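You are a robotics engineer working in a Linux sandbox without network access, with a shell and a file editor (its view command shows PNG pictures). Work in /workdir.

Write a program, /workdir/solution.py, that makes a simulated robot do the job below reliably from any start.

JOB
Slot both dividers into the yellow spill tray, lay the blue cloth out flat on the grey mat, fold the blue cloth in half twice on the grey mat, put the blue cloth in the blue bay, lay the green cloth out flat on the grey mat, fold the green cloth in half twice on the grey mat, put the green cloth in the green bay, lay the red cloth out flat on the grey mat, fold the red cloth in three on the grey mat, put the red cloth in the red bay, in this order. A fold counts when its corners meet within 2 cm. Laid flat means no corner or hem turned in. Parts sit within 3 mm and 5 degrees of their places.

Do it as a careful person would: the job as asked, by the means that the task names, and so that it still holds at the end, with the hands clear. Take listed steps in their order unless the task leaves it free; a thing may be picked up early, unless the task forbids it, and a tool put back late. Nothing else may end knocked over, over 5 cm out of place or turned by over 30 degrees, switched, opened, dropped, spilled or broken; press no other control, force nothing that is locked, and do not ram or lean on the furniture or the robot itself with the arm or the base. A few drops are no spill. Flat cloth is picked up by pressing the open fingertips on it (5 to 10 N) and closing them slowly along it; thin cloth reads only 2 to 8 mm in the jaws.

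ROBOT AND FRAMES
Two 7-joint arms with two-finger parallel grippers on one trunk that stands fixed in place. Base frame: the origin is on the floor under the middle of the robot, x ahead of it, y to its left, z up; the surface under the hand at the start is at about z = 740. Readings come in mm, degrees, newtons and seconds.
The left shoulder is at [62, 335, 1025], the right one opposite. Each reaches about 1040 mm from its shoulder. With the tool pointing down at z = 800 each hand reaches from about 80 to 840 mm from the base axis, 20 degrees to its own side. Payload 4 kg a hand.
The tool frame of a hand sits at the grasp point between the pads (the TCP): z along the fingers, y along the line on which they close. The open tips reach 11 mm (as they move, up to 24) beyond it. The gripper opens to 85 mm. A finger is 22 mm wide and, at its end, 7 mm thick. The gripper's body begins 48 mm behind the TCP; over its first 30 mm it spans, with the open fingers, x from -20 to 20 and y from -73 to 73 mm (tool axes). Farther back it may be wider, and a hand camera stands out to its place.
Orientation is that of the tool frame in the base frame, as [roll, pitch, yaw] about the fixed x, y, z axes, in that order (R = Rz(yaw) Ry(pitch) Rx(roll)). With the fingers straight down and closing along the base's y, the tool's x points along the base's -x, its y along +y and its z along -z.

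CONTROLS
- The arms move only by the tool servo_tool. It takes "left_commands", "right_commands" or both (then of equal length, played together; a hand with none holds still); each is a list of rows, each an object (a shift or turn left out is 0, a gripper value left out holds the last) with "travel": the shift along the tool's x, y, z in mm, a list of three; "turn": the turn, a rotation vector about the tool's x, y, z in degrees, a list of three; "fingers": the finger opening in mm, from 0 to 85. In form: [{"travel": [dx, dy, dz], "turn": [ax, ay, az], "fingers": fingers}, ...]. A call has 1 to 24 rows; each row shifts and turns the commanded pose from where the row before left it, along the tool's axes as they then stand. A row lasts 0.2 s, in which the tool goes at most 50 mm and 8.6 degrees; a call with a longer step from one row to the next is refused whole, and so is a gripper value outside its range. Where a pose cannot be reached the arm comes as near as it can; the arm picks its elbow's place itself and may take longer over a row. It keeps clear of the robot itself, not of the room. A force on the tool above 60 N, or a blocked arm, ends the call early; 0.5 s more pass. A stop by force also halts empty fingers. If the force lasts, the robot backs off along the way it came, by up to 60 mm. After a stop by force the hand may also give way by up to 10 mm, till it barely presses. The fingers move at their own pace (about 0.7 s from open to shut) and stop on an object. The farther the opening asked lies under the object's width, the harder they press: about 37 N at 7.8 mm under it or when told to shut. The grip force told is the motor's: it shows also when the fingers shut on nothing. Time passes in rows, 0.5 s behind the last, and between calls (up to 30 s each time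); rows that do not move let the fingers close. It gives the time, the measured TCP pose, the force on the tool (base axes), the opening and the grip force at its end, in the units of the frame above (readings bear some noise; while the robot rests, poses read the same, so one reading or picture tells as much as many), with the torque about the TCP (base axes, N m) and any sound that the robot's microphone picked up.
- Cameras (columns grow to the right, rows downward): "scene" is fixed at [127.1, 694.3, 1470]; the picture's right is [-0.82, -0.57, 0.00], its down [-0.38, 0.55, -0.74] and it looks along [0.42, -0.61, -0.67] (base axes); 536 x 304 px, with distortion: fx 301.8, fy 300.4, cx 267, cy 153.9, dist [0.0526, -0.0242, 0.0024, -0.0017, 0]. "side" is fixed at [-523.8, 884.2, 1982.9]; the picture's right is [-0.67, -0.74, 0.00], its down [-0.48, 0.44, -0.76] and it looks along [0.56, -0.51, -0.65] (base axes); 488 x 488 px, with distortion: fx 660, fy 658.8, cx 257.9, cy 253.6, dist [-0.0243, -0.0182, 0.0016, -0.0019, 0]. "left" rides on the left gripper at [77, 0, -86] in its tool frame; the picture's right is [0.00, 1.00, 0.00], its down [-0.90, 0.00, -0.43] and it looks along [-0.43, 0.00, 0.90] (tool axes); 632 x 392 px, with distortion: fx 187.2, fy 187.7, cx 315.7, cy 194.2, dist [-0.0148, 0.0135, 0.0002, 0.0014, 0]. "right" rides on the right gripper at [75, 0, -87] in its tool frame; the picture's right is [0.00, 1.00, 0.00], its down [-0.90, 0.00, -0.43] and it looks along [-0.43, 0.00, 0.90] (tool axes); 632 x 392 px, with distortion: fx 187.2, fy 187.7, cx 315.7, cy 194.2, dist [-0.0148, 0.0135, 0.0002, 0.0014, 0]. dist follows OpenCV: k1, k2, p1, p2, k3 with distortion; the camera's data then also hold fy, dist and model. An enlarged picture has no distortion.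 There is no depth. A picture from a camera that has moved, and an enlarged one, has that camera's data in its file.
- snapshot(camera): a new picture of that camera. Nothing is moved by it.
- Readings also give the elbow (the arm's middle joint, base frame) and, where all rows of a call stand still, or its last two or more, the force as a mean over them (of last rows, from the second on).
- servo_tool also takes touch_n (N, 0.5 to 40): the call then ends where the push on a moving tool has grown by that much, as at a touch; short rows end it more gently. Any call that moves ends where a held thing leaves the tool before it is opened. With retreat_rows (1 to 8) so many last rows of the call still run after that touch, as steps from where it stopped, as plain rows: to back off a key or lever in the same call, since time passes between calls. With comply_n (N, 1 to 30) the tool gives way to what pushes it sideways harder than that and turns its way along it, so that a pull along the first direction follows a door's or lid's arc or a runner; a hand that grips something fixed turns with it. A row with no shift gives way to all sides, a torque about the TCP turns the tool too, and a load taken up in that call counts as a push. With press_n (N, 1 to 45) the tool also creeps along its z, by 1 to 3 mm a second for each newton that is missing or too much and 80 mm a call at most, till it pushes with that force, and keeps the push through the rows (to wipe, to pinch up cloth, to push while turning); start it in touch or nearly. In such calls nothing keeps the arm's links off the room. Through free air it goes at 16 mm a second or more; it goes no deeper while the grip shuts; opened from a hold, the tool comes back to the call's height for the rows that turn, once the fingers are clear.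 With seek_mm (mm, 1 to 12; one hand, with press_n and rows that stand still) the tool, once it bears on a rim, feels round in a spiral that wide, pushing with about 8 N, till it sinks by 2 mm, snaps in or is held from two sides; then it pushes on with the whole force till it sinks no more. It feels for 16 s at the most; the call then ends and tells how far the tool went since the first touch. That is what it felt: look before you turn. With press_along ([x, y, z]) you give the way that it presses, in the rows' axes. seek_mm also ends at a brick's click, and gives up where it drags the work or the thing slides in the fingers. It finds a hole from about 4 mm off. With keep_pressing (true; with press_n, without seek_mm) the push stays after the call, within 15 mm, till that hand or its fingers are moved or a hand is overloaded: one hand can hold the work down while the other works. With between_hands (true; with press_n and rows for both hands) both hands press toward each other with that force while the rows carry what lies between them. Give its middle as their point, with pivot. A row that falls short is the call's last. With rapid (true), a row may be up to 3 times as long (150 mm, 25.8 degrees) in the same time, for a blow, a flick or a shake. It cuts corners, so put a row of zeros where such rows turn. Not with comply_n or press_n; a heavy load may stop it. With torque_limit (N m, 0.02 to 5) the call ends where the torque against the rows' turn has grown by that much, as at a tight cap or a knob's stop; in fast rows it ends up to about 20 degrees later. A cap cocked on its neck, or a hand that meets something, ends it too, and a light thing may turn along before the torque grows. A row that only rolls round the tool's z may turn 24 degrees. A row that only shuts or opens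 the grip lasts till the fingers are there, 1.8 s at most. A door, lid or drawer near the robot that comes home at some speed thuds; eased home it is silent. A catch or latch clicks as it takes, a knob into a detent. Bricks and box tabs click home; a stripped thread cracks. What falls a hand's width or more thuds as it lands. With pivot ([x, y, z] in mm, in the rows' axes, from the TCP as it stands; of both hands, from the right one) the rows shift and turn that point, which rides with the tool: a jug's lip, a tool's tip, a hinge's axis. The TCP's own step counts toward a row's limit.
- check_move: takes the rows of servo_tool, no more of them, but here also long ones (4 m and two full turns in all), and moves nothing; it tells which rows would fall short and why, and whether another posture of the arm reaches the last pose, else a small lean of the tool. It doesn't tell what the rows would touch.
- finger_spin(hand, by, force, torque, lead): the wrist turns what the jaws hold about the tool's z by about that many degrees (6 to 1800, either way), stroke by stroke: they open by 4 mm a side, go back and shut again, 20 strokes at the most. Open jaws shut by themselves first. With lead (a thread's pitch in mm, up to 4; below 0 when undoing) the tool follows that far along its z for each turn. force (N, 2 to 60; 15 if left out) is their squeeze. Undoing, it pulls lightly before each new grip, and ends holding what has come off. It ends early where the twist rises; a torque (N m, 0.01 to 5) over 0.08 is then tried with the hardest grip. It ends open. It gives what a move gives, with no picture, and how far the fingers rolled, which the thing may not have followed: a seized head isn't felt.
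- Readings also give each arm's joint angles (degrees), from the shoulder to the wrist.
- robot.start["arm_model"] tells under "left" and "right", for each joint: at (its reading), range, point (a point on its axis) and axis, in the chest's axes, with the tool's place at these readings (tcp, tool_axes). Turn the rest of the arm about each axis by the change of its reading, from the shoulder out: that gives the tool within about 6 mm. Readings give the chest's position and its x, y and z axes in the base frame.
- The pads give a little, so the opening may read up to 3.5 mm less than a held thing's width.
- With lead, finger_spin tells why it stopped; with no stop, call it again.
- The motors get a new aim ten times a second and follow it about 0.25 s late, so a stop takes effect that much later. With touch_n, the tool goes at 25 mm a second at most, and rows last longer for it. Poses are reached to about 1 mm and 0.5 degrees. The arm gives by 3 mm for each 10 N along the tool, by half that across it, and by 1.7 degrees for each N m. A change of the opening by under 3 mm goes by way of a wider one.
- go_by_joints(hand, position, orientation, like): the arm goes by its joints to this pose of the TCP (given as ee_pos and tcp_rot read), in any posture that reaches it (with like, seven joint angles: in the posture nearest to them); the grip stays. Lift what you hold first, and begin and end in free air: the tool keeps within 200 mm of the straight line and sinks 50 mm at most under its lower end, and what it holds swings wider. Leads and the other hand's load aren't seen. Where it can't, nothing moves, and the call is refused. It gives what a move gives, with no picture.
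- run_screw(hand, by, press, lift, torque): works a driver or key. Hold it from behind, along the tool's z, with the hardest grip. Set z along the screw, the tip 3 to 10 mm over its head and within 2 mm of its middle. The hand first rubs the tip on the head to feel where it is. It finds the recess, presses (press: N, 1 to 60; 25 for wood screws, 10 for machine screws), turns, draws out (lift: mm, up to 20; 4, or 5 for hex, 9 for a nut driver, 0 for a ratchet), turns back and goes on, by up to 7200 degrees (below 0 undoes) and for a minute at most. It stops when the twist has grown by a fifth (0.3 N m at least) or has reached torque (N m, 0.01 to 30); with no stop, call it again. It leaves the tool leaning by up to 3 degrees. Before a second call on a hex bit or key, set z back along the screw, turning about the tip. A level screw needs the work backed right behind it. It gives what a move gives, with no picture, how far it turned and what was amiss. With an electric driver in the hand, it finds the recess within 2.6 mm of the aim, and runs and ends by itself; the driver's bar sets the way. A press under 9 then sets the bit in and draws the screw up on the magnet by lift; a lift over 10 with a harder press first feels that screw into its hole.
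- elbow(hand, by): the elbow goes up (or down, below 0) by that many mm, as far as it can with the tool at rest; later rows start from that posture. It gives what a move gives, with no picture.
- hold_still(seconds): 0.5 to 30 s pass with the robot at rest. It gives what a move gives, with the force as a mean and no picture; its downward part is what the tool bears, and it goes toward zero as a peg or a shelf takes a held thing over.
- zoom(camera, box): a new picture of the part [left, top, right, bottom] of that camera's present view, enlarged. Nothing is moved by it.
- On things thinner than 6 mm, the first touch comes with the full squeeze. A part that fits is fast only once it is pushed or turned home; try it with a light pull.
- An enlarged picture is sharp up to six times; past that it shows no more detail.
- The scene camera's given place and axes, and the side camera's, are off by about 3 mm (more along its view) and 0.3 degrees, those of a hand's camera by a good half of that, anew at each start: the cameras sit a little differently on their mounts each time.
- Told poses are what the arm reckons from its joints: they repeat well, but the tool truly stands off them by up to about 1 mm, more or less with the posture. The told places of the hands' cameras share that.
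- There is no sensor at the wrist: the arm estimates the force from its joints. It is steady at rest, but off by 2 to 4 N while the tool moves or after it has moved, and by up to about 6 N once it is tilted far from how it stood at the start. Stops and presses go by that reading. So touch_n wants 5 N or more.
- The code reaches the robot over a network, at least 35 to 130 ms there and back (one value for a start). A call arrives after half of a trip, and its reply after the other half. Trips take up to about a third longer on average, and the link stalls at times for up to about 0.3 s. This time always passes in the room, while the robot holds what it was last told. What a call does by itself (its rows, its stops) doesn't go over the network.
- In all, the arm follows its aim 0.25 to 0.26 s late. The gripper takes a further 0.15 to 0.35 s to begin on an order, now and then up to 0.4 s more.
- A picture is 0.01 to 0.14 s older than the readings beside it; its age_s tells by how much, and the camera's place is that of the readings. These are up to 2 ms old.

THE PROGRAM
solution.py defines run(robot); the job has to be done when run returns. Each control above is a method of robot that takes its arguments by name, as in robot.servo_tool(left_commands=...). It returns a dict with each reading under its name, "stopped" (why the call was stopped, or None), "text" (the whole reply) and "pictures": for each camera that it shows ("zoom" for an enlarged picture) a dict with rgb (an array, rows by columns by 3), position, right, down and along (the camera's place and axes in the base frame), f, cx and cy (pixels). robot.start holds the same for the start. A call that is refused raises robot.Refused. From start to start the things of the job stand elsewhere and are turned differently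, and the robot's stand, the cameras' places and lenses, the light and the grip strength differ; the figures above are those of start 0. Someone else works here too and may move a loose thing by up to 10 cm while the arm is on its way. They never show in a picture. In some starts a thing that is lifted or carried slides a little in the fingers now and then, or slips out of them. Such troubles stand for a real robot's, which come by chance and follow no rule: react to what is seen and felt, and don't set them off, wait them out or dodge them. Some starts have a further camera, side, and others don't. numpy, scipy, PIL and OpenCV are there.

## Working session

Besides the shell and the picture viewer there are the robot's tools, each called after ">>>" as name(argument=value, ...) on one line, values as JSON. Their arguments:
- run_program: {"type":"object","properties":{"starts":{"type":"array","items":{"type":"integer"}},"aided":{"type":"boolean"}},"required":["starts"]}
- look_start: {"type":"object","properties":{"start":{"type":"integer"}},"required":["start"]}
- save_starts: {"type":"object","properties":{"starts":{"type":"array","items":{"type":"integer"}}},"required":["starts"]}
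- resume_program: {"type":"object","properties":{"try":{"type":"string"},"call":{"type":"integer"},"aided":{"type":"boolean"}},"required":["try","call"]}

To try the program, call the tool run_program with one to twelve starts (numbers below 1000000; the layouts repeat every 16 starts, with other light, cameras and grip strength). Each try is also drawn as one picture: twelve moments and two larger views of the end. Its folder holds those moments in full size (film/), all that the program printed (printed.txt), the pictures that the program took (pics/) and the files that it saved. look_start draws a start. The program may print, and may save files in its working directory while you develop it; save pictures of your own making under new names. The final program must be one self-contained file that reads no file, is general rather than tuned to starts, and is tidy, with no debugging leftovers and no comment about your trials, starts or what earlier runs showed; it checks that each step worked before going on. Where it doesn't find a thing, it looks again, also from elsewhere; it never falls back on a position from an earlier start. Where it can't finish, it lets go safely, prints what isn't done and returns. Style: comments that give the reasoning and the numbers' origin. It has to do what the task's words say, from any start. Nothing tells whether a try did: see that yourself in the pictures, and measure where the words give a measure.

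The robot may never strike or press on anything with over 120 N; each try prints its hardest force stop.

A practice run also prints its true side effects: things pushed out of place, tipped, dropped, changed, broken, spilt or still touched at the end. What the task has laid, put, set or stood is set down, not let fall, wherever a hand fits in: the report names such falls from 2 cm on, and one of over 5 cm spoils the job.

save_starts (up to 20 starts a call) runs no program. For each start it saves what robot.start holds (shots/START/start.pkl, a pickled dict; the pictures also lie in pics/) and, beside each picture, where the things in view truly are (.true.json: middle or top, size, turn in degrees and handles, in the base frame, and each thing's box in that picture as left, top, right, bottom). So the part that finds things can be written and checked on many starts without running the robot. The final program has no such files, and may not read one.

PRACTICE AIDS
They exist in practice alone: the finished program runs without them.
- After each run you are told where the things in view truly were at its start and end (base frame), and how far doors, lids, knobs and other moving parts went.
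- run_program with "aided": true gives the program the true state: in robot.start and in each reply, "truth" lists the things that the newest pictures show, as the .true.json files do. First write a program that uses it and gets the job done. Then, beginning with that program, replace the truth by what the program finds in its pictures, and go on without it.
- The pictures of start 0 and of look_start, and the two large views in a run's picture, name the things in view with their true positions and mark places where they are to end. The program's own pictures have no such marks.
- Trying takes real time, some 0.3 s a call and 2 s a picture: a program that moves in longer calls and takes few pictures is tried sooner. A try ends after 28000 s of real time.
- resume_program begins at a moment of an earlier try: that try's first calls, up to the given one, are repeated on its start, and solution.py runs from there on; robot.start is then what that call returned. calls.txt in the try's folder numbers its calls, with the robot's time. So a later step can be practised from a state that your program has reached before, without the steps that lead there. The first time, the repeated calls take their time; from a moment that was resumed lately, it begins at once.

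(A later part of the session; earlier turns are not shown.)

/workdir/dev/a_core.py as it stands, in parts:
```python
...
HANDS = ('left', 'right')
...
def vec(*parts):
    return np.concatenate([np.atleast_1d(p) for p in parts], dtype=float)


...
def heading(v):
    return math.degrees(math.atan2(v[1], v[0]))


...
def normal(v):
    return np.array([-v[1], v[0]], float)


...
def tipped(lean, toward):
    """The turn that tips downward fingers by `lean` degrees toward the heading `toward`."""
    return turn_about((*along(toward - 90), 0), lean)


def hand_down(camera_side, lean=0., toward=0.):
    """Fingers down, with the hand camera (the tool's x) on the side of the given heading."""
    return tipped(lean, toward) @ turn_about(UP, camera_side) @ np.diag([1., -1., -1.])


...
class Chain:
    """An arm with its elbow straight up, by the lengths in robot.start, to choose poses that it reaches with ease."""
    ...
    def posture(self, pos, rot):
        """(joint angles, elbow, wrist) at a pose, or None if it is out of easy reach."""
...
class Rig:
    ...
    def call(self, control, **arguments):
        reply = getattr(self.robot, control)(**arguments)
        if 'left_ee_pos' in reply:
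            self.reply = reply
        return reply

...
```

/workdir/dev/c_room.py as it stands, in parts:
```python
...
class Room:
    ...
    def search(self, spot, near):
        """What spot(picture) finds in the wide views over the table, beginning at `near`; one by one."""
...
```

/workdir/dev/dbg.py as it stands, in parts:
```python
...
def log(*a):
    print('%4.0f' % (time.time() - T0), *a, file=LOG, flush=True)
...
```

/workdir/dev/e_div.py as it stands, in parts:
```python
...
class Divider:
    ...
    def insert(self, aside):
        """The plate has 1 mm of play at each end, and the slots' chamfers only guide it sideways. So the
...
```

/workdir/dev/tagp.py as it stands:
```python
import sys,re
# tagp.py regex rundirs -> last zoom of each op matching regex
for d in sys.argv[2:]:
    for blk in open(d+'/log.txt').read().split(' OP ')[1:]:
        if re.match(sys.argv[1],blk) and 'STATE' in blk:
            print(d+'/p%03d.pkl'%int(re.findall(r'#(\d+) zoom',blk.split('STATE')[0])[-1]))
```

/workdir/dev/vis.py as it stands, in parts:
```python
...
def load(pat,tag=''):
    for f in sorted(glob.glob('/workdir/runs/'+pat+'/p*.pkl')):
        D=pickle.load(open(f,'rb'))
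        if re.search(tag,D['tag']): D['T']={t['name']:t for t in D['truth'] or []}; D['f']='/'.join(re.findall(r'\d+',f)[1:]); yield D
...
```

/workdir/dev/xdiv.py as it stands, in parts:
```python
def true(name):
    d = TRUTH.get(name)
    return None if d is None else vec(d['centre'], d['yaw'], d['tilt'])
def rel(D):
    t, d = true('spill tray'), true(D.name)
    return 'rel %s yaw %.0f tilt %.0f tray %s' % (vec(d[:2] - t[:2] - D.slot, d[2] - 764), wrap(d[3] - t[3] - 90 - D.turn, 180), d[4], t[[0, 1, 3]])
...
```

View /tmp/m.png

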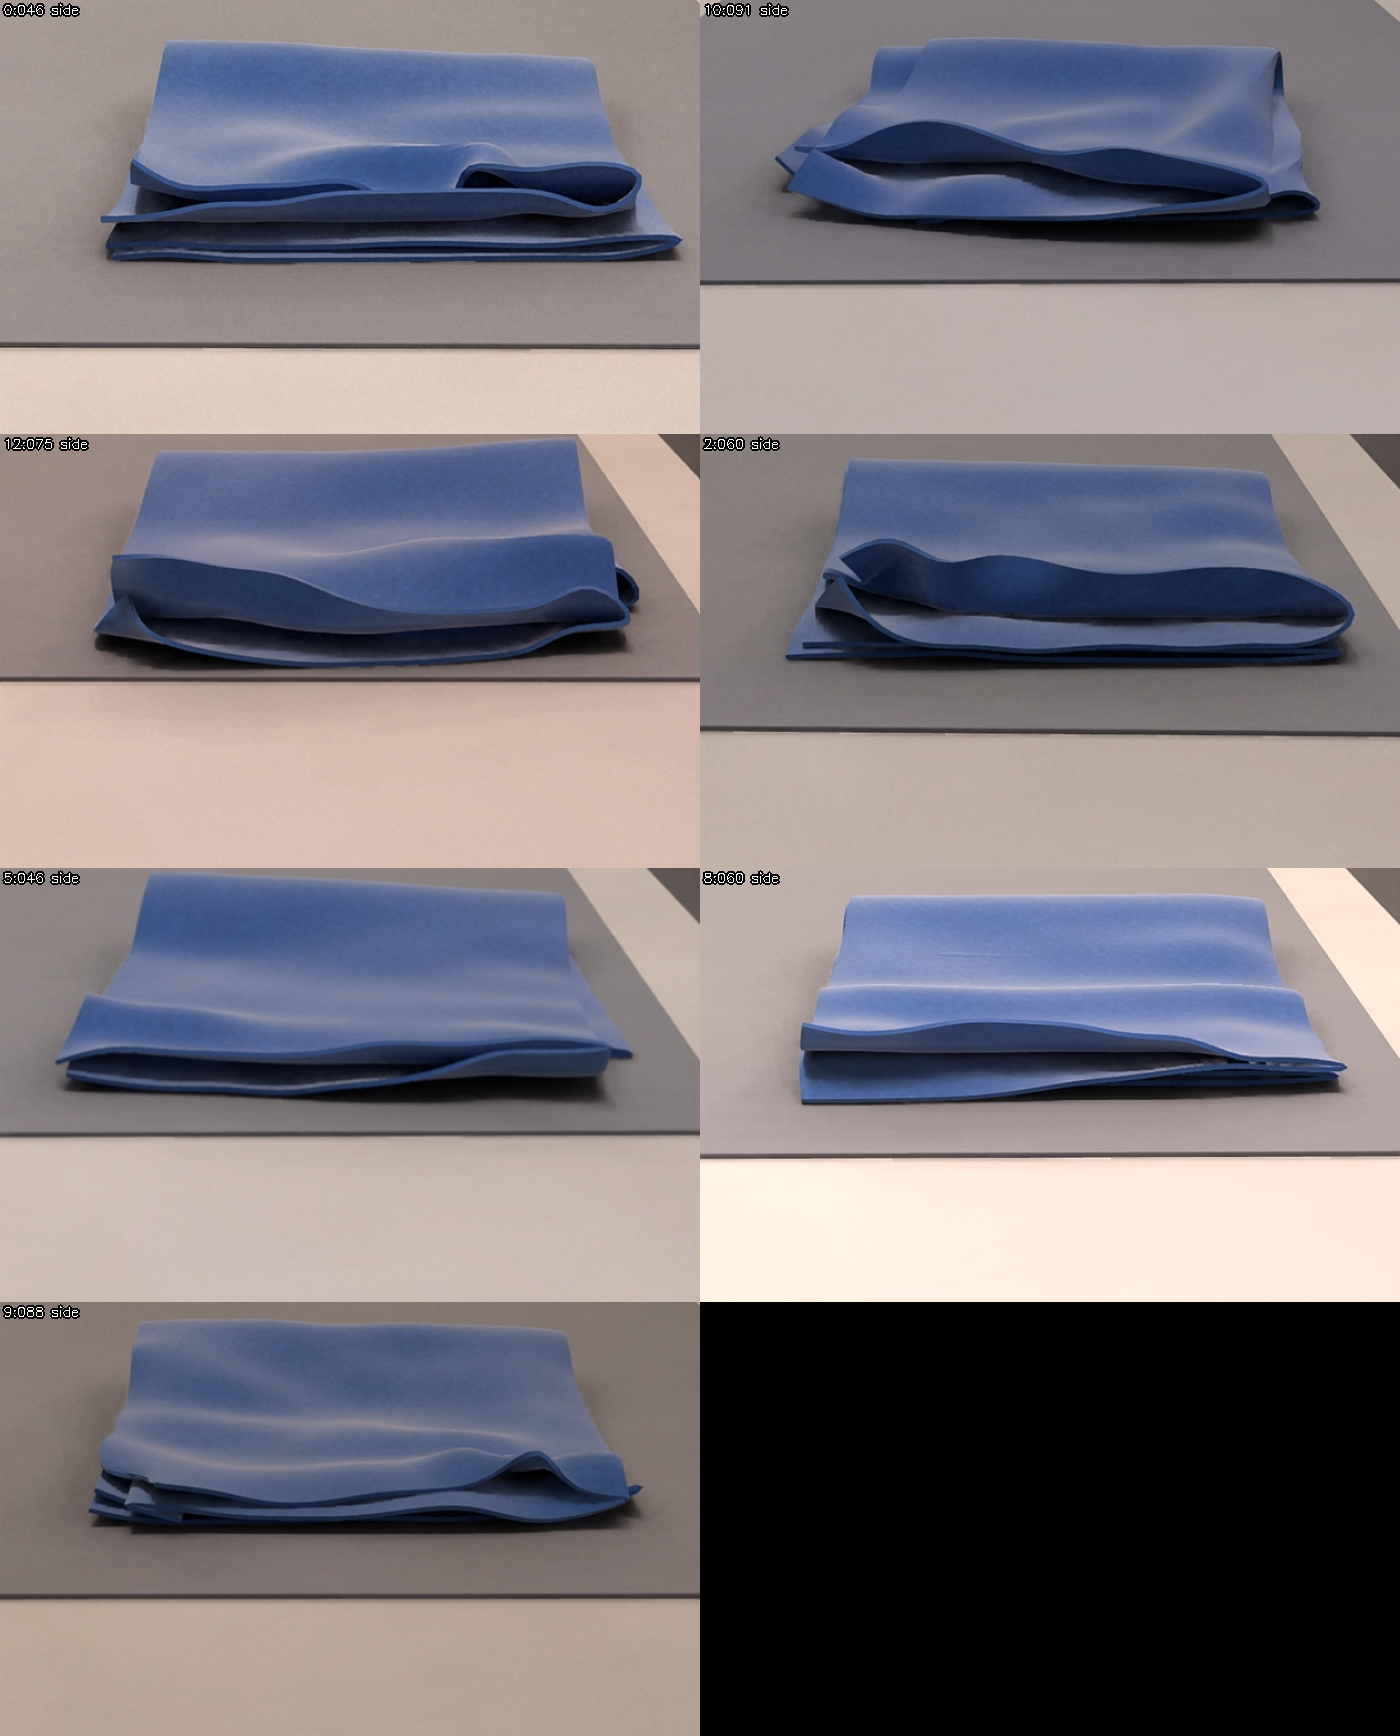

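```bash
cd /workdir; python3 dev/ops.py runs/033_* runs/034_* | grep -E "==|fold|stow" | cut -c1-170; ls dev; which gcc g++ cc clang; python3 -c "import mujoco" ; python3 -c "import numba"; nproc
```

```text
== 033_start0 ['183.2']  begin blue  > 0.36;
== 033_start1 ['201.3']  begin green  > 0.27;
== 033_start10 ['191.5']  begin green  > 0.27;
== 033_start11 ['188.6']  begin red  > 0.25;
== 033_start2 ['193.8']  begin red  > 0.25;
== 033_start3 ['179.6']  begin blue  > 0.43;
== 033_start4 ['168.3']  begin green  > 0.25;
== 033_start5 ['189.6']  begin red  > 0.26;
== 033_start6 ['201.1']  begin blue  > 0.41;
== 033_start7 ['191.1']  begin green  > 0.27;
== 033_start8 ['192.6']  begin red  > 0.25;
== 033_start9 ['188.0']  begin blue  > 0.41;
== 034_start0 ['250.8']  begin blue  > 0.36;
== 034_start1 ['262.0']  begin green  > 0.27;
== 034_start10 ['256.5']  begin green  > 0.27;
== 034_start11 ['222.8']  begin red  > 0.25;
   fold2 L3R3 2.6,30.4 r1.3,0.0 > 0.73 z 1 8 20 10 d 101 237 250 255 | e 272 258 !TROUBLE red cloth is not folded;
== 034_start2 ['256.7']  begin red  > 0.25;
== 034_start3 ['265.4']  begin blue  > 0.43;
== 034_start4 ['242.1']  begin green  > 0.25;
== 034_start5 ['250.7']  begin red  > 0.26;
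== 034_start6 ['254.8']  begin blue  > 0.41;
   fold2 R3L9 3.2,2.9 r1.6,2.4 > 0.5 z 9 8 6 6 d 9 19 244 246 | e 263 129 !right hand out of reach, approached as f !right hand out of reach, approached as f !TROUBLE blu
== 034_start7 ['248.5']  begin green  > 0.27;
== 034_start8 ['234.9']  begin red  > 0.25;
== 034_start9 ['240.2']  begin blue  > 0.41;
   fold1 R0L0 2.8,2.1 > 0.5 z 1 16 18 1 d 6 12 242 246 | e 263 131;
   fold4 R16L3 4.5,3.5 r2.4,2.8 > 0.26 z 1 8 10 25 d 18 3d 26 | e 131 131;
   stow R3 3.8 > 0.25 z 4 13 14 28 d 23 3d 32 | e 130 130;
a_core.py
b.sh
b_cloth_see.py
base.py
c_room.py
c_see.py
d_cloth.py
data.py
dbg.py
dl.sh
e_div.py
fake.py
heaps.py
k.py
kin.py
l.sh
looks.py
mont.py
offers.py
old2_d_cloth.py
old3_d_cloth.py
old4_d_cloth.py
old5_d_cloth.py
old6_d_cloth.py
old7_d_cloth.py
old_a_core.py
old_d_cloth.py
old_halve.py
ops.py
pairs.py
pick.py
plans.py
seq.py
show.py
tagp.py
trace.py
vis.py
x1.py
x10.py
x11.py
x12.py
x13.py
x14.py
x15.py
x16.py
x17.py
x18.py
x19.py
x2.py
x20.py
x21.py
x22.py
x23.py
x3.py
x4.py
x5.py
x6.py
x7.py
x8.py
x9.py
xdiv.py
xlib.py
xroom.py
xtrial.py
zs.sh
2which: no gcc in (/usr/local/sbin:/usr/local/bin:/usr/sbin:/usr/bin:/sbin:/bin)
which: no g++ in (/usr/local/sbin:/usr/local/bin:/usr/sbin:/usr/bin:/sbin:/bin)
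which: no cc in (/usr/local/sbin:/usr/local/bin:/usr/sbin:/usr/bin:/sbin:/bin)
which: no clang in (/usr/local/sbin:/usr/local/bin:/usr/sbin:/usr/bin:/sbin:/bin)
Traceback (most recent call last):
  File "<string>", line 1, in <module>
    import numba
ModuleNotFoundError: No module named 'numba'
```

```bash
cd /workdir; python3 dev/ops.py runs/041_* | grep -E "==|fold|stow" | cut -c1-150;  python3 dev/ops.py runs/03[5-9]_* runs/040* | cut -c1-170
```

```text
== 041_start0 ['194.7']  begin blue  > 0.36;
   foldA R0L0 2.9,2.0 > 0.51 z 3 12 1 1 d 1 4 253 254 | e 259 131 !right upper arm leant on something, up t;
   foldpush L16 > 0.52 z 4 9 1 1 d 3 10 248 251 | e 262 131;
   foldB R24L8 4.0,3.2 > 0.26 z 7 1 3 1 d 25 3d 25 | e 136 134;
   stow R9 8.1 > 0.26 z 13 4 10 8 d 14 3d 15 | e 131 132;
== 041_start1 ['286.7']  begin green  > 0.27;
== 041_start10 ['199.6']  begin green  > 0.27;
   foldA R0L0 2.1,2.9 > 0.5 z 14 11 3 3 d 6 17 238 238 | e 261 131;
   foldpush L16 > 0.51 z 12 12 3 3 d 5 16 237 240 | e 265 131;
   foldB R24L8 5.7,3.9 > 0.26 z 1 2 10 6 d 29 3d 30 | e 135 136;
   stow R3 4.4 > 0.26 z 4 4 11 8 d 29 3d 30 | e 126 141;
== 041_start11 ['255.1']  begin red  > 0.25;
== 041_start2 ['228.8']  begin red  > 0.25;
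   foldA R0L0 2.4,3.2 > 0.71 z 1 16 3 14 d 122 126 250 250 | e 219 259 !TROUBLE red cloth is not folded;
== 041_start3 ['163.4']  begin blue  > 0.43;
   foldA R0L0 2.5,2.1 > 0.5 z 7 9 7 1 d 4 4 252 256 | e 261 132;
   foldpush L16 > 0.49 z 7 8 7 1 d 2 7 249 251 | e 260 131;
   foldB R24L8 10.4,7.2 > 0.28 z 8 1 2 1 d 38 3d 38 | e 147 133 !TROUBLE blue cloth is not folded;
== 041_start4 ['273.4']  begin green  > 0.25;
== 041_start5 ['321.3']  begin red  > 0.26;
   foldA R0L0 4.8,2.0 > 0.69 z 7 17 7 3 d 103 123 247 254 | e 216 263;
   foldC R3L3 2.4,2.4 r1.5,1.5 > 0.35 z 12 18 5 5 d 71 73 243 246 | e 112 263 !right hand out of reach, approached as f;
   stow R3 6.0 > 0.34 z 30 21 8 9 d 66 77 240 244 | e 112 255;
== 041_start6 ['303.0']  begin blue  > 0.41;
   foldA R0L0 1.9,2.4 > 0.52 z 12 8 3 16 d 12 38 245 248 | e 267 139 !right upper arm leant on something, up t;
   foldpush L16 > 0.51 z 11 9 3 16 d 14 30 242 248 | e 267 136;
   foldB R24L8 3.5,3.5 > 0.3 z 6 9 1 1 d 83 3d 83 | e 161 169 !TROUBLE blue cloth is not folded;
== 041_start7 ['187.6']  begin green  > 0.27;
   foldA R0L0 1.9,2.9 > 0.51 z 11 6 2 14 d 1 8 252 252 | e 262 133 !right upper arm leant on something, up t;
   foldpush L16 > 0.51 z 11 6 3 14 d 2 11 248 250 | e 262 133;
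   foldB R24L8 4.1,4.3 > 0.26 z 1 1 4 19 d 40 3d 44 | e 145 131 !TROUBLE green cloth is not folded;
== 041_start8 ['275.2']  begin red  > 0.25;
== 041_start9 ['150.6']  begin blue  > 0.41;
   foldA R0L0 2.4,4.9 > 0.52 z 4 5 4 1 d 1 2 255 256 | e 259 132 !right hand out of reach, approached as f !(right hand): arm was blocked (arm near ;
   foldpush L16 > 0.52 z 4 5 4 1 d 1 4 252 252 | e 261 131;
   foldB R24L8 7.3,3.5 > 0.27 z 6 3 1 1 d 43 3d 43 | e 147 134 !TROUBLE blue cloth is not folded;

== 035_start9 ['204.8']  begin blue  > 0.5;
   fold4 R32L38 miss > 0.5 z 1 16 18 1 d 6 12 242 246 | e 264 131;
== 036_start9 ['227.6']  begin blue  > 0.5;
   fold4 R32L39 2.8 r2.4,0.0 > 0.28 z 1 13 14 1 d 3 23 24 176 | e 158 139 !left hand out of reach, approached as fa;
== 037_start9 ['227.2']  begin blue L0 > 0.5;
   test L0 2.4 > 0.48;
   test  4.5 > 0.41;
== 038_start9 ['224.2']  begin blue  > 0.5;
   fold4 R16L3 7.7,3.1 r1.0,1.8 > 0.27 z 1 11 14 2 d 2 9 11 163 | e 143 133;
== 039_start9 ['228.8']  begin blue  > 0.5;
   push L16 > 0.51;
   fold4 R24L8 4.5,6.6 > 0.28 z 1 6 3 1 d 96 3d 96 | e 149 153;
== 040_start9 ['231.1']  begin blue  > 0.5;
   push L16 > 0.51;
   fold4 L24R8 4.9,4.5 > 0.25 z 1 9 1 6 d 49 3d 49 | e 132 135;
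```

```bash
cd /workdir; python3 dev/show.py 4 400 $(python3 dev/tagp.py foldB runs/041_* ) $(python3 dev/tagp.py fold4 runs/034_start9 runs/038_start9 runs/039_start9 runs/040_start9) $(python3 dev/tagp.py foldC runs/042_start0 runs/042_start5); ls /tmp/m.png
```

```text
/tmp/m.png
```

View /tmp/m.png

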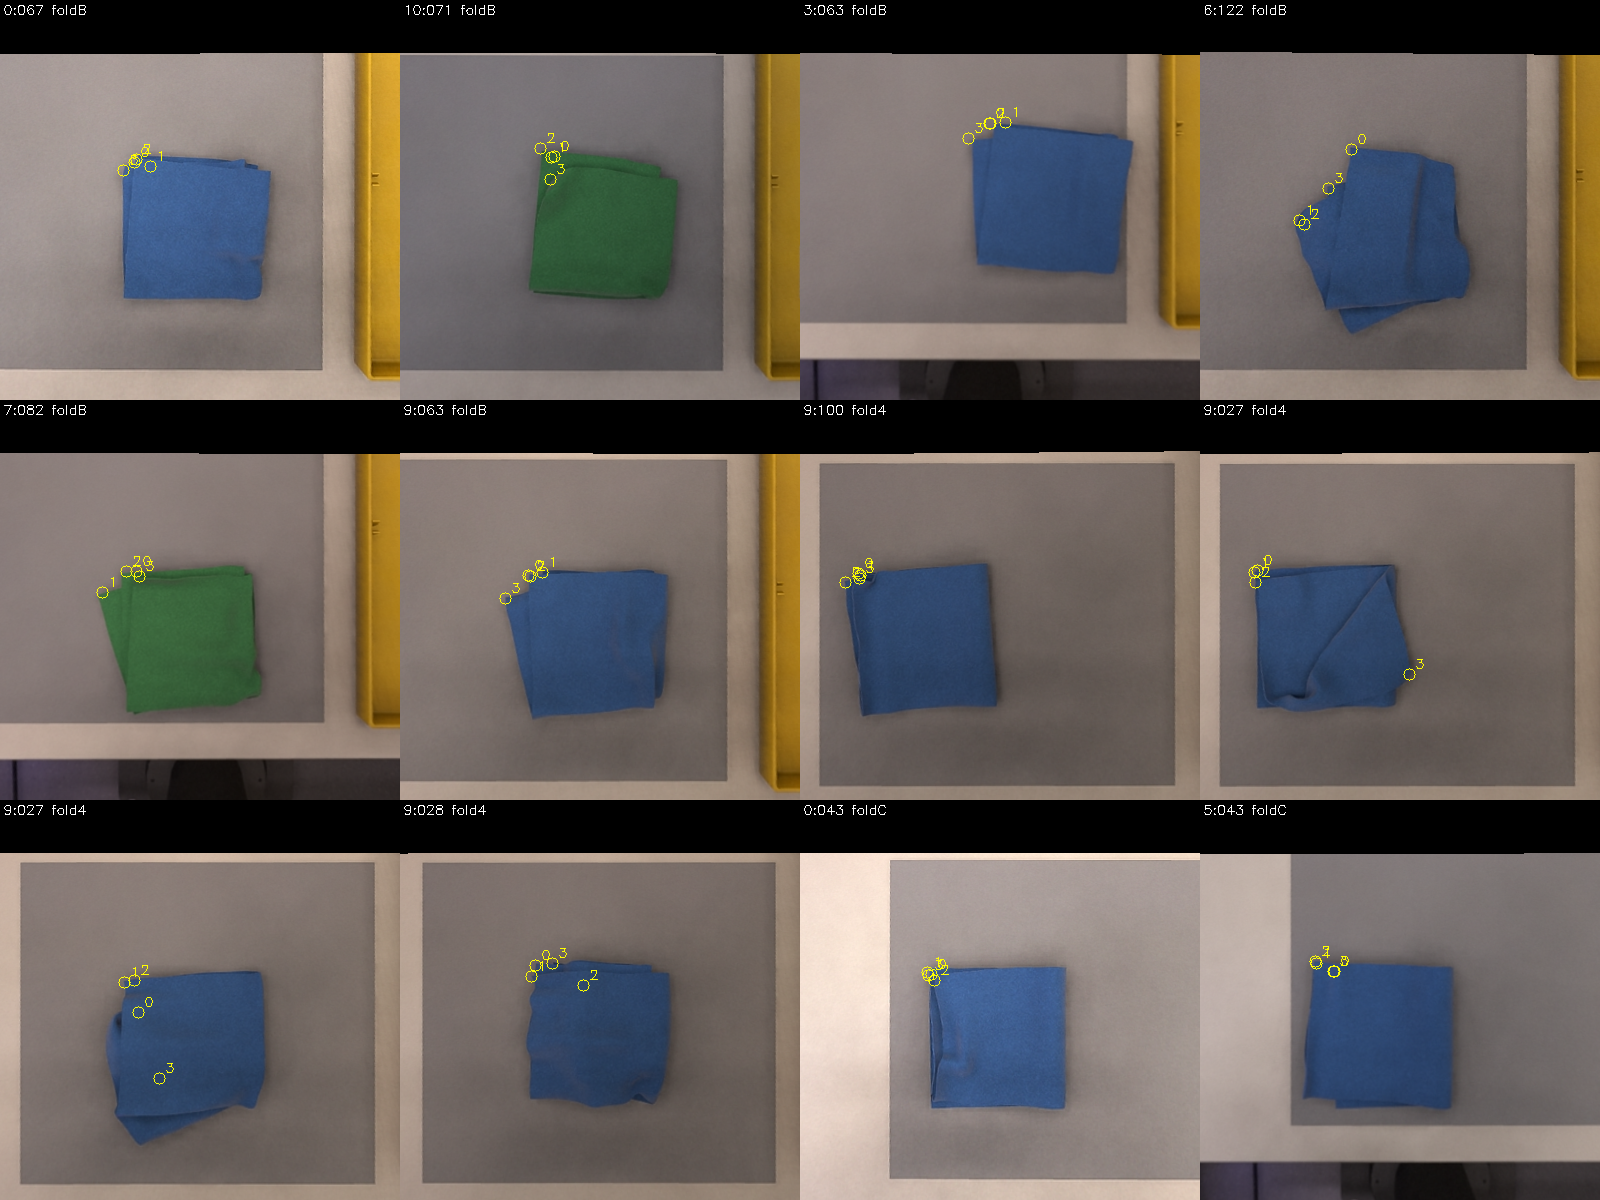

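```bash
cd /workdir; cat > dev/rel.py <<'E'
import sys,re,json,numpy as np
# rel.py regex rundirs: corners relative to the lowest corner after each call of the op
for d in sys.argv[2:]:
    for blk in open(d+'/log.txt').read().split(' OP ')[1:]:
        if not re.match(sys.argv[1],blk): continue
        print('==',d,blk.split('\n')[0]); last=None; call=''
        for l in blk.split('\n'):
            if re.match(r' *\d+ #',l): call=' '.join(re.findall(r'#\d+|press_n|p=\[.*?\]|gap=\S+',l)); call=re.sub(r'\.\d*','',re.sub(r' +',' ',call))
            m=re.search(r' K (\[.*)',l)
            if m:
                K=np.array(json.loads(m.group(1)))-[0,0,741]
                if last is None or np.abs(K-last).max()>1: print(call[:75].ljust(60),K[0].tolist(),'|',*[(k-K[0]*[1,1,0]).tolist() for k in K[1:]])
                last=K
E
python3 dev/rel.py 'foldC|stow' runs/042_start0 runs/042_start2 runs/042_start5 | sed 's/, / /g'
```

```text
== runs/042_start0 foldC
#29 p=[487 -34 845] gap=40 p=[353 -58 844] gap=40            [475 189 4] | [-5 -253 12] [-6 -257 2] [-2 -2 1]
#31 p=[463 -59 765] gap=40 p=[355 -58 768] gap=40            [475 189 4] | [-4 -253 9] [-6 -257 2] [-2 -2 1]
#32 press_n p=[464 -59 765] gap=40 p=[355 -58 767] gap=40    [475 189 4] | [-5 -252 11] [-6 -257 2] [-2 -2 1]
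#33 press_n p=[464 -43 767] gap=8 p=[357 -40 769] gap=2      [472 185 5] | [-2 -232 15] [-4 -231 3] [-2 1 1]
#34 p=[464 163 771] gap=8 p=[354 164 775] gap=2              [471 186 6] | [0 -26 20] [-4 -24 12] [-1 0 1]
#35 p=[465 163 771] gap=24 p=[354 164 775] gap=25            [472 186 4] | [0 -12 23] [-8 -24 16] [-1 0 1]
#36 p=[464 127 774] gap=24 p=[355 129 778] gap=25            [472 186 3] | [1 -3 16] [-5 -17 16] [-1 0 1]
#37 p=[465 176 775] gap=24 p=[356 177 777] gap=25            [472 186 3] | [1 1 9] [-5 -4 12] [-1 1 1]
#38 press_n p=[465 176 771] gap=24 p=[359 178 771] gap=25    [472 186 3] | [1 1 9] [-6 -6 14] [-1 0 1]
#39 press_n p=[465 169 770] gap=9 p=[361 170 772] gap=10     [472 184 6] | [0 -11 15] [-4 -15 17] [-1 2 1]
#40 p=[465 168 801] gap=9 p=[360 170 803] gap=5              [472 184 3] | [1 2 10] [-6 -6 21] [-1 3 1]
== runs/042_start0 stow
#48 p=[421 400 959] gap=84 p=[417 74 835] gap=46             [472 184 3] | [1 2 10] [-6 -6 21] [-1 3 1]
#51 press_n p=[418 96 770 ] gap=4                            [472 187 3] | [-1 2 10] [-7 -7 22] [-1 0 1]
#52 p=[ 374 -254 777] gap=4                                  [439 -167 6] | [-1 0 11] [0 -11 13] [-3 5 4]
== runs/042_start2 foldC
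#43 p=[ 327 -132 844] gap=40 p=[ 485 -180 845 ] gap=40       [470 -159 21] | [1 244 5] [2 249 1] [0 -7 1]
#45 p=[ 353 -159 768] gap=40 p=[ 460 -156 766] gap=40        [472 -159 20] | [-1 244 5] [0 249 1] [-2 -8 1]
#47 press_n p=[ 354 -141 768] gap=2 p=[ 461 -138 768] gap=2  [471 -139 26] | [0 224 5] [1 229 1] [-4 -7 1]
#48 p=[353 64 775] gap=2 p=[460 65 774] gap=2                [470 65 32] | [0 22 5] [2 25 1] [-7 -10 7]
#49 p=[353 65 775] gap=24 p=[460 65 775] gap=25              [467 73 34] | [3 14 5] [5 17 1] [-4 -26 8]
#50 p=[353 29 777] gap=24 p=[461 29 773] gap=25              [449 40 5] | [21 47 5] [23 50 1] [9 6 6]
#51 p=[354 78 777 ] gap=24 p=[461 78 774] gap=25             [447 91 16] | [21 -2 3] [25 0 1] [11 -6 20]
#52 press_n p=[355 78 772] gap=24 p=[461 78 771] gap=25      [448 91 13] | [20 -2 3] [24 -1 1] [11 -8 21]
#53 press_n p=[355 74 771] gap=14 p=[461 72 771] gap=12      [447 74 14] | [21 15 4] [25 17 1] [13 2 18]
#54 p=[354 73 830] gap=14 p=[460 72 829] gap=14              [458 91 20] | [10 -2 3] [14 -1 1] [2 -9 21]
== runs/042_start2 stow
#62 p=[420 300 959] gap=85 p=[413 -21 835] gap=45            [458 91 20] | [10 -2 3] [14 -1 1] [2 -9 21]
#65 press_n p=[413 2 771] gap=3                              [462 92 16] | [8 -5 3] [11 -2 1] [-1 -11 18]
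#66 p=[ 421 -359 776] gap=3                                  [484 -284 19] | [2 -1 7] [1 12 4] [-5 -13 24]
== runs/042_start5 foldC
#29 p=[328 -84 846] gap=40 p=[ 487 -134 845] gap=40          [472 139 3] | [0 -256 5] [-1 -259 4] [-1 -3 1]
#33 press_n p=[353 -93 769] gap=3 p=[462 -90 767] gap=3      [469 135 3] | [1 -226 27] [1 -226 9] [1 1 1]
#34 p=[351 115 775] gap=3 p=[458 114 772] gap=2              [470 135 4] | [-4 -21 32] [-4 -21 14] [0 1 1]
#35 p=[350 115 776] gap=25 p=[458 113 772 ] gap=24           [469 135 4] | [-8 -16 32] [0 -32 8] [1 1 1]
#36 p=[351 81 775] gap=25 p=[459 79 774] gap=24              [470 135 4] | [-2 8 8] [1 -6 17] [0 1 1]
#37 p=[353 126 777] gap=25 p=[459 129 774] gap=24            [470 135 3] | [6 17 4] [7 19 9] [0 1 1]
#38 press_n p=[354 127 772] gap=25 p=[460 129 771 ] gap=25   [470 136 2] | [7 15 2] [9 17 3] [0 0 1]
#39 press_n p=[355 122 771] gap=15 p=[460 124 771 ] gap=15   [470 135 2] | [7 15 4] [9 9 5] [0 1 1]
#40 p=[355 121 830] gap=15 p=[459 123 827] gap=15            [470 135 3] | [7 17 4] [9 17 7] [0 1 1]
== runs/042_start5 stow
#48 p=[421 350 960] gap=84 p=[414 41 837] gap=46             [470 135 3] | [7 17 4] [9 17 7] [0 1 1]
#51 press_n p=[414 62 769] gap=4                             [470 135 3] | [8 19 3] [11 19 8] [0 0 1]
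#52 p=[ 421 -309 773] gap=4                                  [479 -235 6] | [5 22 5] [6 23 13] [-4 7 4]
#53 p=[ 421 -309 773] gap=30                                 [478 -234 6] | [5 23 5] [7 24 12] [-3 6 4]
```

```bash
cd /workdir; python3 dev/rel.py 'foldB|stow' runs/041_start0 runs/041_start3 runs/041_start7 runs/041_start9 runs/041_start10 | sed 's/, / /g'; cat dev/x18.py
```

```text
== runs/041_start0 foldB
#57 p=[328 84 846] gap=68 p=[492 32 843] gap=68              [471 184 4] | [-10 -248 9] [-2 -254 1] [0 3 1]
#61 press_n p=[355 57 768 ] gap=3 p=[466 58 770] gap=4       [474 148 6] | [0 -174 7] [9 -175 1] [-4 11 1]
#62 p=[353 -35 771] gap=3 p=[466 -37 769] gap=4              [478 64 8] | [-6 -9 1] [2 1 2] [-8 13 1]
#63 p=[353 -35 772] gap=14 p=[468 -36 770] gap=14            [475 70 7] | [-3 -14 1] [3 -1 3] [-7 11 1]
== runs/041_start0 stow
#68 p=[421 398 962] gap=14 p=[412 -39 834] gap=46            [475 70 7] | [-3 -14 1] [3 -1 3] [-7 11 1]
#71 press_n p=[415 -17 770] gap=8                            [476 72 8] | [-4 -14 1] [3 0 3] [-8 12 1]
#72 p=[ 373 -260 775] gap=7                                  [413 -163 13] | [2 -1 4] [2 13 10] [-9 8 8]
== runs/041_start3 foldB
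#53 p=[330 32 846 ] gap=68 p=[493 -19 845] gap=68            [472 136 7] | [-4 -251 8] [-4 -258 7] [-1 -2 1]
#57 press_n p=[356 5 768] gap=7 p=[466 5 769] gap=10         [468 110 5] | [4 -194 10] [4 -208 6] [-3 5 1]
#58 p=[354 -84 771] gap=3 p=[465 -85 770 ] gap=4             [474 28 7] | [2 -14 1] [2 -4 2] [-15 18 1]
#60 p=[350 -98 853] gap=14 p=[477 -99 849 ] gap=14           [509 -22 21] | [1 -30 9] [2 -8 10] [-12 15 1]
#61 p=[ 369 -38 1040] gap=14 p=[ 427 -353 951] gap=14        [511 -30 8] | [2 -15 1] [1 -1 2] [-13 20 1]
== runs/041_start7 foldB
#72 p=[328 85 846 ] gap=67 p=[490 37 846] gap=67             [467 -65 11] | [1 -2 6] [1 256 3] [-6 248 14]
#76 press_n p=[353 61 767] gap=4 p=[465 61 769] gap=4        [469 -37 9] | [-14 -29 5] [-1 200 2] [-8 186 13]
#77 p=[353 -36 770] gap=2 p=[465 -34 769] gap=4              [466 75 1] | [-20 32 1] [1 9 4] [-5 -7 19]
== runs/041_start9 foldB
#53 p=[333 133 845] gap=68 p=[495 86 845] gap=68             [472 239 4] | [3 -252 5] [4 -256 4] [1 0 1]
#57 press_n p=[359 109 768] gap=3 p=[470 109 769] gap=7      [463 213 6] | [13 -196 5] [16 -199 4] [3 4 1]
#58 p=[357 13 769] gap=3 p=[470 14 768] gap=5                [467 128 6] | [4 -12 3] [0 -1 1] [-21 23 1]
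== runs/041_start10 foldB
#61 p=[324 37 845] gap=68 p=[491 -18 844] gap=68             [467 -112 12] | [-4 -3 12] [5 251 3] [-3 237 3]
#65 press_n p=[352 10 768] gap=3 p=[464 8 768] gap=5         [475 -82 13] | [-7 -3 12] [8 187 3] [-6 181 3]
#66 p=[350 -85 769 ] gap=3 p=[465 -88 772 ] gap=3            [477 4 1] | [-1 3 2] [9 10 8] [-20 2 6]
#67 p=[350 -85 769] gap=14 p=[465 -90 770] gap=14            [477 4 1] | [-1 3 2] [8 10 10] [-21 3 6]
#68 p=[347 -99 853] gap=14 p=[ 476 -103 852] gap=14          [477 4 1] | [-1 3 2] [6 12 10] [-22 3 6]
== runs/041_start10 stow
#72 p=[421 349 961] gap=14 p=[406 -95 835] gap=46            [477 4 1] | [-1 3 2] [6 12 10] [-22 3 6]
#75 press_n p=[407 -72 768] gap=4                            [477 4 1] | [-1 3 1] [7 14 10] [-21 5 6]
#76 p=[ 539 -304 773 ] gap=4                                 [577 -204 4] | [20 -8 4] [29 -3 11] [9 -23 8]
def run(robot):
    rig = make_rig(robot); room = Room(rig); CUR[0] = None; n = startno()
    op('survey'); room.survey(); LIMIT[0] = 250
    c = list(CLOTHS)[n % 3]
    op('begin ' + c); C = Cloth(rig, room, c); CUR[0] = c
    try: C.put_away()
    except Trouble as e: log('!! TROUBLE', e)
    room.travel({})
```

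```bash
cd /workdir; ls -d runs/02[2-6]*; for d in runs/02[3-5]*; do grep -E " OP |STATE|corner in|!!" $d/log.txt | cut -c1-160 | head -14; done; cat dev/old_halve.py | head -60
```

```text
runs/022_start1
runs/023_start1
runs/024_start1
runs/025_start1
runs/026_start1
   6 STATE 0.5 755.0 edges [ 25. 257.  25. 258.] diag 263 254 [[539, 139, 754], [540, -118, 755], [519, -123, 742], [518, 135, 742]]
   4 STATE 0.5 755.0 edges [ 25. 257.  25. 258.] diag 263 254 [[539, 139, 754], [540, -118, 755], [519, -123, 742], [518, 135, 742]]
  74 STATE 0.43 766.0 edges [ 19. 241.  24. 252.] diag 251 243 [[515, 129, 756], [506, -112, 762], [514, -122, 742], [502, 130, 742]]
  82 STATE 0.42 785.0 edges [ 21. 240.  22. 250.] diag 250 240 [[511, 129, 756], [503, -111, 759], [512, -121, 742], [496, 128, 742]]
  89 STATE 0.37 818.0 edges [ 19. 222.  21. 233.] diag 235 220 [[492, 122, 756], [494, -100, 758], [497, -113, 742], [479, 119, 742]]
  98 STATE 0.2 882.0 edges [ 45.  96.  26. 123.] diag 118 107 [[472, 63, 743], [473, -33, 752], [463, -55, 742], [427, 63, 742]]
   5 STATE 0.5 755.0 edges [ 25. 257.  25. 258.] diag 263 254 [[539, 139, 754], [540, -118, 755], [519, -123, 742], [518, 135, 742]]
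   5 OP fold2
  75 STATE 0.17 872.0 edges [ 79. 173.  48.  95.] diag 154 131 [[495, 98, 799], [519, -73, 798], [517, -48, 757], [507, 45, 742]]
 112 #17 t=145.3  L p=[510.4  14.4 962.8] F=[-1.4 -3.7 -0.5] gap=85.8 q=[  9  30 -27  91  -2  46  18] R p=[421.1 -35.  901.8] F=[-0.1 -0.9 -0.5] gap=85.1 q=[ 43
    def halve(self, grips, middle, ahead, half, end):
        """Lift the cloth by grips on the line on which it is to be folded, so that both halves
        hang down, and trail them onto the mat, the crease going ahead to the place `end`."""
        jobs, hang = [], half - 20
        swing = wrap(heading(normal(ahead)) - heading(grips[0].point - grips[-1].point), 180) if len(grips) > 1 else 0
        for grip in grips:
            aside = turn_about(UP, swing)[:2, :2] @ (grip.point - middle)
            aside = aside - ahead * (aside @ ahead)
            back = heading(-ahead)
            track = [(grip.point, hang + 15, 0)]
            track += [(end + aside - (20 + s * hang) * ahead, 5 + z * hang, swing, slant, back) for s, z, slant in (
                (1.15, 1.1, 0), (0.95, 0.9, 0), (0.6, 0.6, 10), (0.2, 0.25, P['slant']), (0, 0.03, P['slant']))]
            jobs.append((grip, track))
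        orders = (HANDS, HANDS[::-1]) if len(grips) > 1 else (HANDS[:1], HANDS[1:])
        plan = self.plan([(0, dict(zip(order, jobs)), None) for order in orders])
        if plan is None or not self.pinch(plan[0]):
            return False
        self.carry(plan[0], 25)
        rig = self.rig
        rig.set_fingers(plan[0], 20)
        rig.move({h: [(rig.pos(h) + vec(25 * ahead, 18), None), (rig.pos(h) + vec(25 * ahead, 90), None)] for h in plan[0]}, step=25)
        self.place = end - half / 2 * ahead
        return True
```

```bash
cd /workdir; cat dev/plans.py; grep -h "STATE 0.2[4-8]" runs/042_*/log.txt | cut -c1-40; python3 - <<'E'
import sys,pickle,json,glob
sys.path.insert(0,'/workdir/dev')
from a_core import *
st=pickle.load(open('/workdir/shots/0/start.pkl','rb'))
ch={h:Chain(st,h) for h in HANDS}
mats=set()
for n in range(16):
    for f in glob.glob('/workdir/shots/%d/pics/*.true.json'%n):
        for t in json.load(open(f))['things']:
            if t['name']=='grey mat': mats.add(tuple(np.round(t['top'][:2]).astype(int)))
print(sorted(mats))
def best(h,xy,ahead):
    for s in range(60,-1,-5):
        for side in (90,-90):
            for lean in (0,8,-8,16,-16):
                spin=heading(ahead)+side
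                rot=tipped(s,heading(-ahead))@hand_down(spin,lean,spin)
                if ch[h].posture(vec(xy,750)-24*rot[:,2],rot) is not None: return s
    return -1
for m in [(375,110),(425,-40),(425,110),(475,-40),(475,60)]:
    m=vec(m); out=[]
    for name,a in (('+Y',Y),('-Y',-Y),('+X',X),('-X',-X)):
        c=m.copy()
        if a[1]: c[0]=np.clip(470,m[0]-5,m[0]+60)-65
        e=c+100*a; n=normal(a)
        out.append((name,[(best('left',e+k*51*n,a),best('right',e-k*51*n,a)) for k in (1,-1)]))
    print(m,out)
E
```

```text
import pickle,sys,time
src=''.join(open('/workdir/dev/%s.py'%n).read() for n in 'a_core b_cloth_see c_see c_room e_div d_cloth'.split())
exec(src); np.set_printoptions(precision=0,suppress=True,linewidth=200)
import json,glob
class R: pass
def rect(c,w,h,yaw=0):
    s=Shape.__new__(Shape); Rm=turn_about(UP,yaw)[:2,:2]
    s.quad=c+np.array([[-w,-h],[w,-h],[w,h],[-w,h]])/2@Rm.T; s.outline=resample(s.quad,1.); s.area=w*h; return s
seen=set()
for n in range(16):
    r=R(); r.start=pickle.load(open('/workdir/shots/%d/start.pkl'%n,'rb')); rig=Rig(r)
    T={t['name']:t for f in glob.glob('/workdir/shots/%d/pics/*.true.json'%n) for t in json.load(open(f))['things']}
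    room=Room(rig); room.mat=vec(T['grey mat']['top'][:2]); room.tray=vec(room.mat+(30,-350),0)
    if tuple(room.mat) in seen: continue
    seen.add(tuple(room.mat))
    room.labels={'blue':vec(-85,67),'green':vec(85,67),'red':vec(0,-83)}
    out=[]
    def pinch(self,jobs):
        L=lambda r:round(arc(-r[2,2]))
        out.append(' '.join('%s%s'%(h[0].upper(),[L(p[1]) for p in poses]) for h,(g,poses) in jobs.items()).replace(', ',','))
        if len(sys.argv)>1:
            for h,(g,poses) in jobs.items(): print(h,[(p+24*r[:,2]-vec(room.mat,741)).round().astype(int).tolist() for p,r in poses])
        return True
    Rig.move=Rig.set_fingers=lambda *a,**k:None; Cloth.pinch=pinch; Cloth.iron=Cloth.carry=Cloth.withdraw=Cloth.set_down=lambda *a:None
    def tr(name,f):
        t=time.time(); out.clear(); r=f(); print('  ',name,out if r else 'NOPLAN','%.1fs'%(time.time()-t) if time.time()-t>1 else '')
    print(room.mat); C=Cloth(rig,room,'blue'); m=room.mat
    crease=vec(np.clip(470,m[0]-5,m[0]+60)-130,m[1])
    tr('F1',lambda:C.drape([(0,*C.first_fold(rect(m,258,258,3),side,130,crease,-X)) for side in (X,Y,-Y)]))
    s=rect(crease+(65,0),130,260)
    tr('F2',lambda:C.turn_over(s,-Y,4))
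    for col in ('blue','green'):
        C=Cloth(rig,room,col); tr('stow',lambda:C.deliver(C.slide_in(rect(crease+(65,-50),130,130))))
    C=Cloth(rig,room,'red'); s=rect(m,260,300,2)
    ways=((20*(m[1]>35),m+150*Y,Y),(10,m-115*Y,-Y))
    tr('R1',lambda:C.drape([(cost,*C.first_fold(s,side,96,*way)) for side in (Y,-Y) for cost,*way in ways]))
    c=[w[1] for w in ways if w[2]@C.ahead>0][0]; print('     ahead',C.ahead)
    tr('R2',lambda:C.turn_over(rect(c-101*C.ahead,260,203),-C.ahead,3))
    tr('stow',lambda:C.deliver(C.lower_in(rect(c-50*C.ahead,260,102))))
    if len(sys.argv)>1: break
 268 STATE 0.26 762.0 edges [ 4.  7. 15.
 352 STATE 0.25 770.0 edges [ 6.  6. 12.
 515 STATE 0.28 762.0 edges [43. 18. 20.
 567 STATE 0.27 774.0 edges [50. 32. 26.
 464 STATE 0.27 767.0 edges [29. 20. 14.
 519 STATE 0.26 776.0 edges [28. 26. 12.
 175 STATE 0.27 805.0 edges [ 45.  84. 1
 194 STATE 0.27 805.0 edges [ 45.  84. 1
  21 STATE 0.26 803.0 edges [ 88.  90.  
 429 STATE 0.26 767.0 edges [ 9. 20.  5.
 485 STATE 0.25 772.0 edges [15. 10. 13.
 272 STATE 0.28 764.0 edges [ 2. 18.  4.
 346 STATE 0.26 777.0 edges [ 7. 24.  8.
 351 STATE 0.24 759.0 edges [17. 12.  3.
 420 STATE 0.26 765.0 edges [24. 13.  5.
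 484 STATE 0.26 762.0 edges [14. 22.  4.
 541 STATE 0.25 774.0 edges [22. 23.  9.
[(np.int64(375), np.int64(110)), (np.int64(425), np.int64(-40)), (np.int64(425), np.int64(10)), (np.int64(425), np.int64(60)), (np.int64(425), np.int64(110)), (np.int64(475), np.int64(-40)), (np.int64(475), np.int64(10)), (np.int64(475), np.int64(60))]
[375. 110.] [('+Y', [(60, 20), (60, 30)]), ('-Y', [(60, 60), (60, 60)]), ('+X', [(50, 45), (50, 35)]), ('-X', [(60, 60), (60, 60)])]
[425. -40.] [('+Y', [(60, 50), (60, 55)]), ('-Y', [(35, 60), (40, 60)]), ('+X', [(40, 45), (30, 40)]), ('-X', [(60, 60), (60, 60)])]
[425. 110.] [('+Y', [(60, 20), (60, 25)]), ('-Y', [(60, 60), (60, 60)]), ('+X', [(45, 35), (45, 25)]), ('-X', [(60, 60), (60, 60)])]
[475. -40.] [('+Y', [(60, 50), (60, 55)]), ('-Y', [(35, 60), (40, 60)]), ('+X', [(30, 35), (20, 30)]), ('-X', [(60, 60), (60, 60)])]
[475.  60.] [('+Y', [(60, 30), (60, 35)]), ('-Y', [(55, 60), (60, 60)]), ('+X', [(35, 30), (30, 20)]), ('-X', [(60, 60), (60, 60)])]
```

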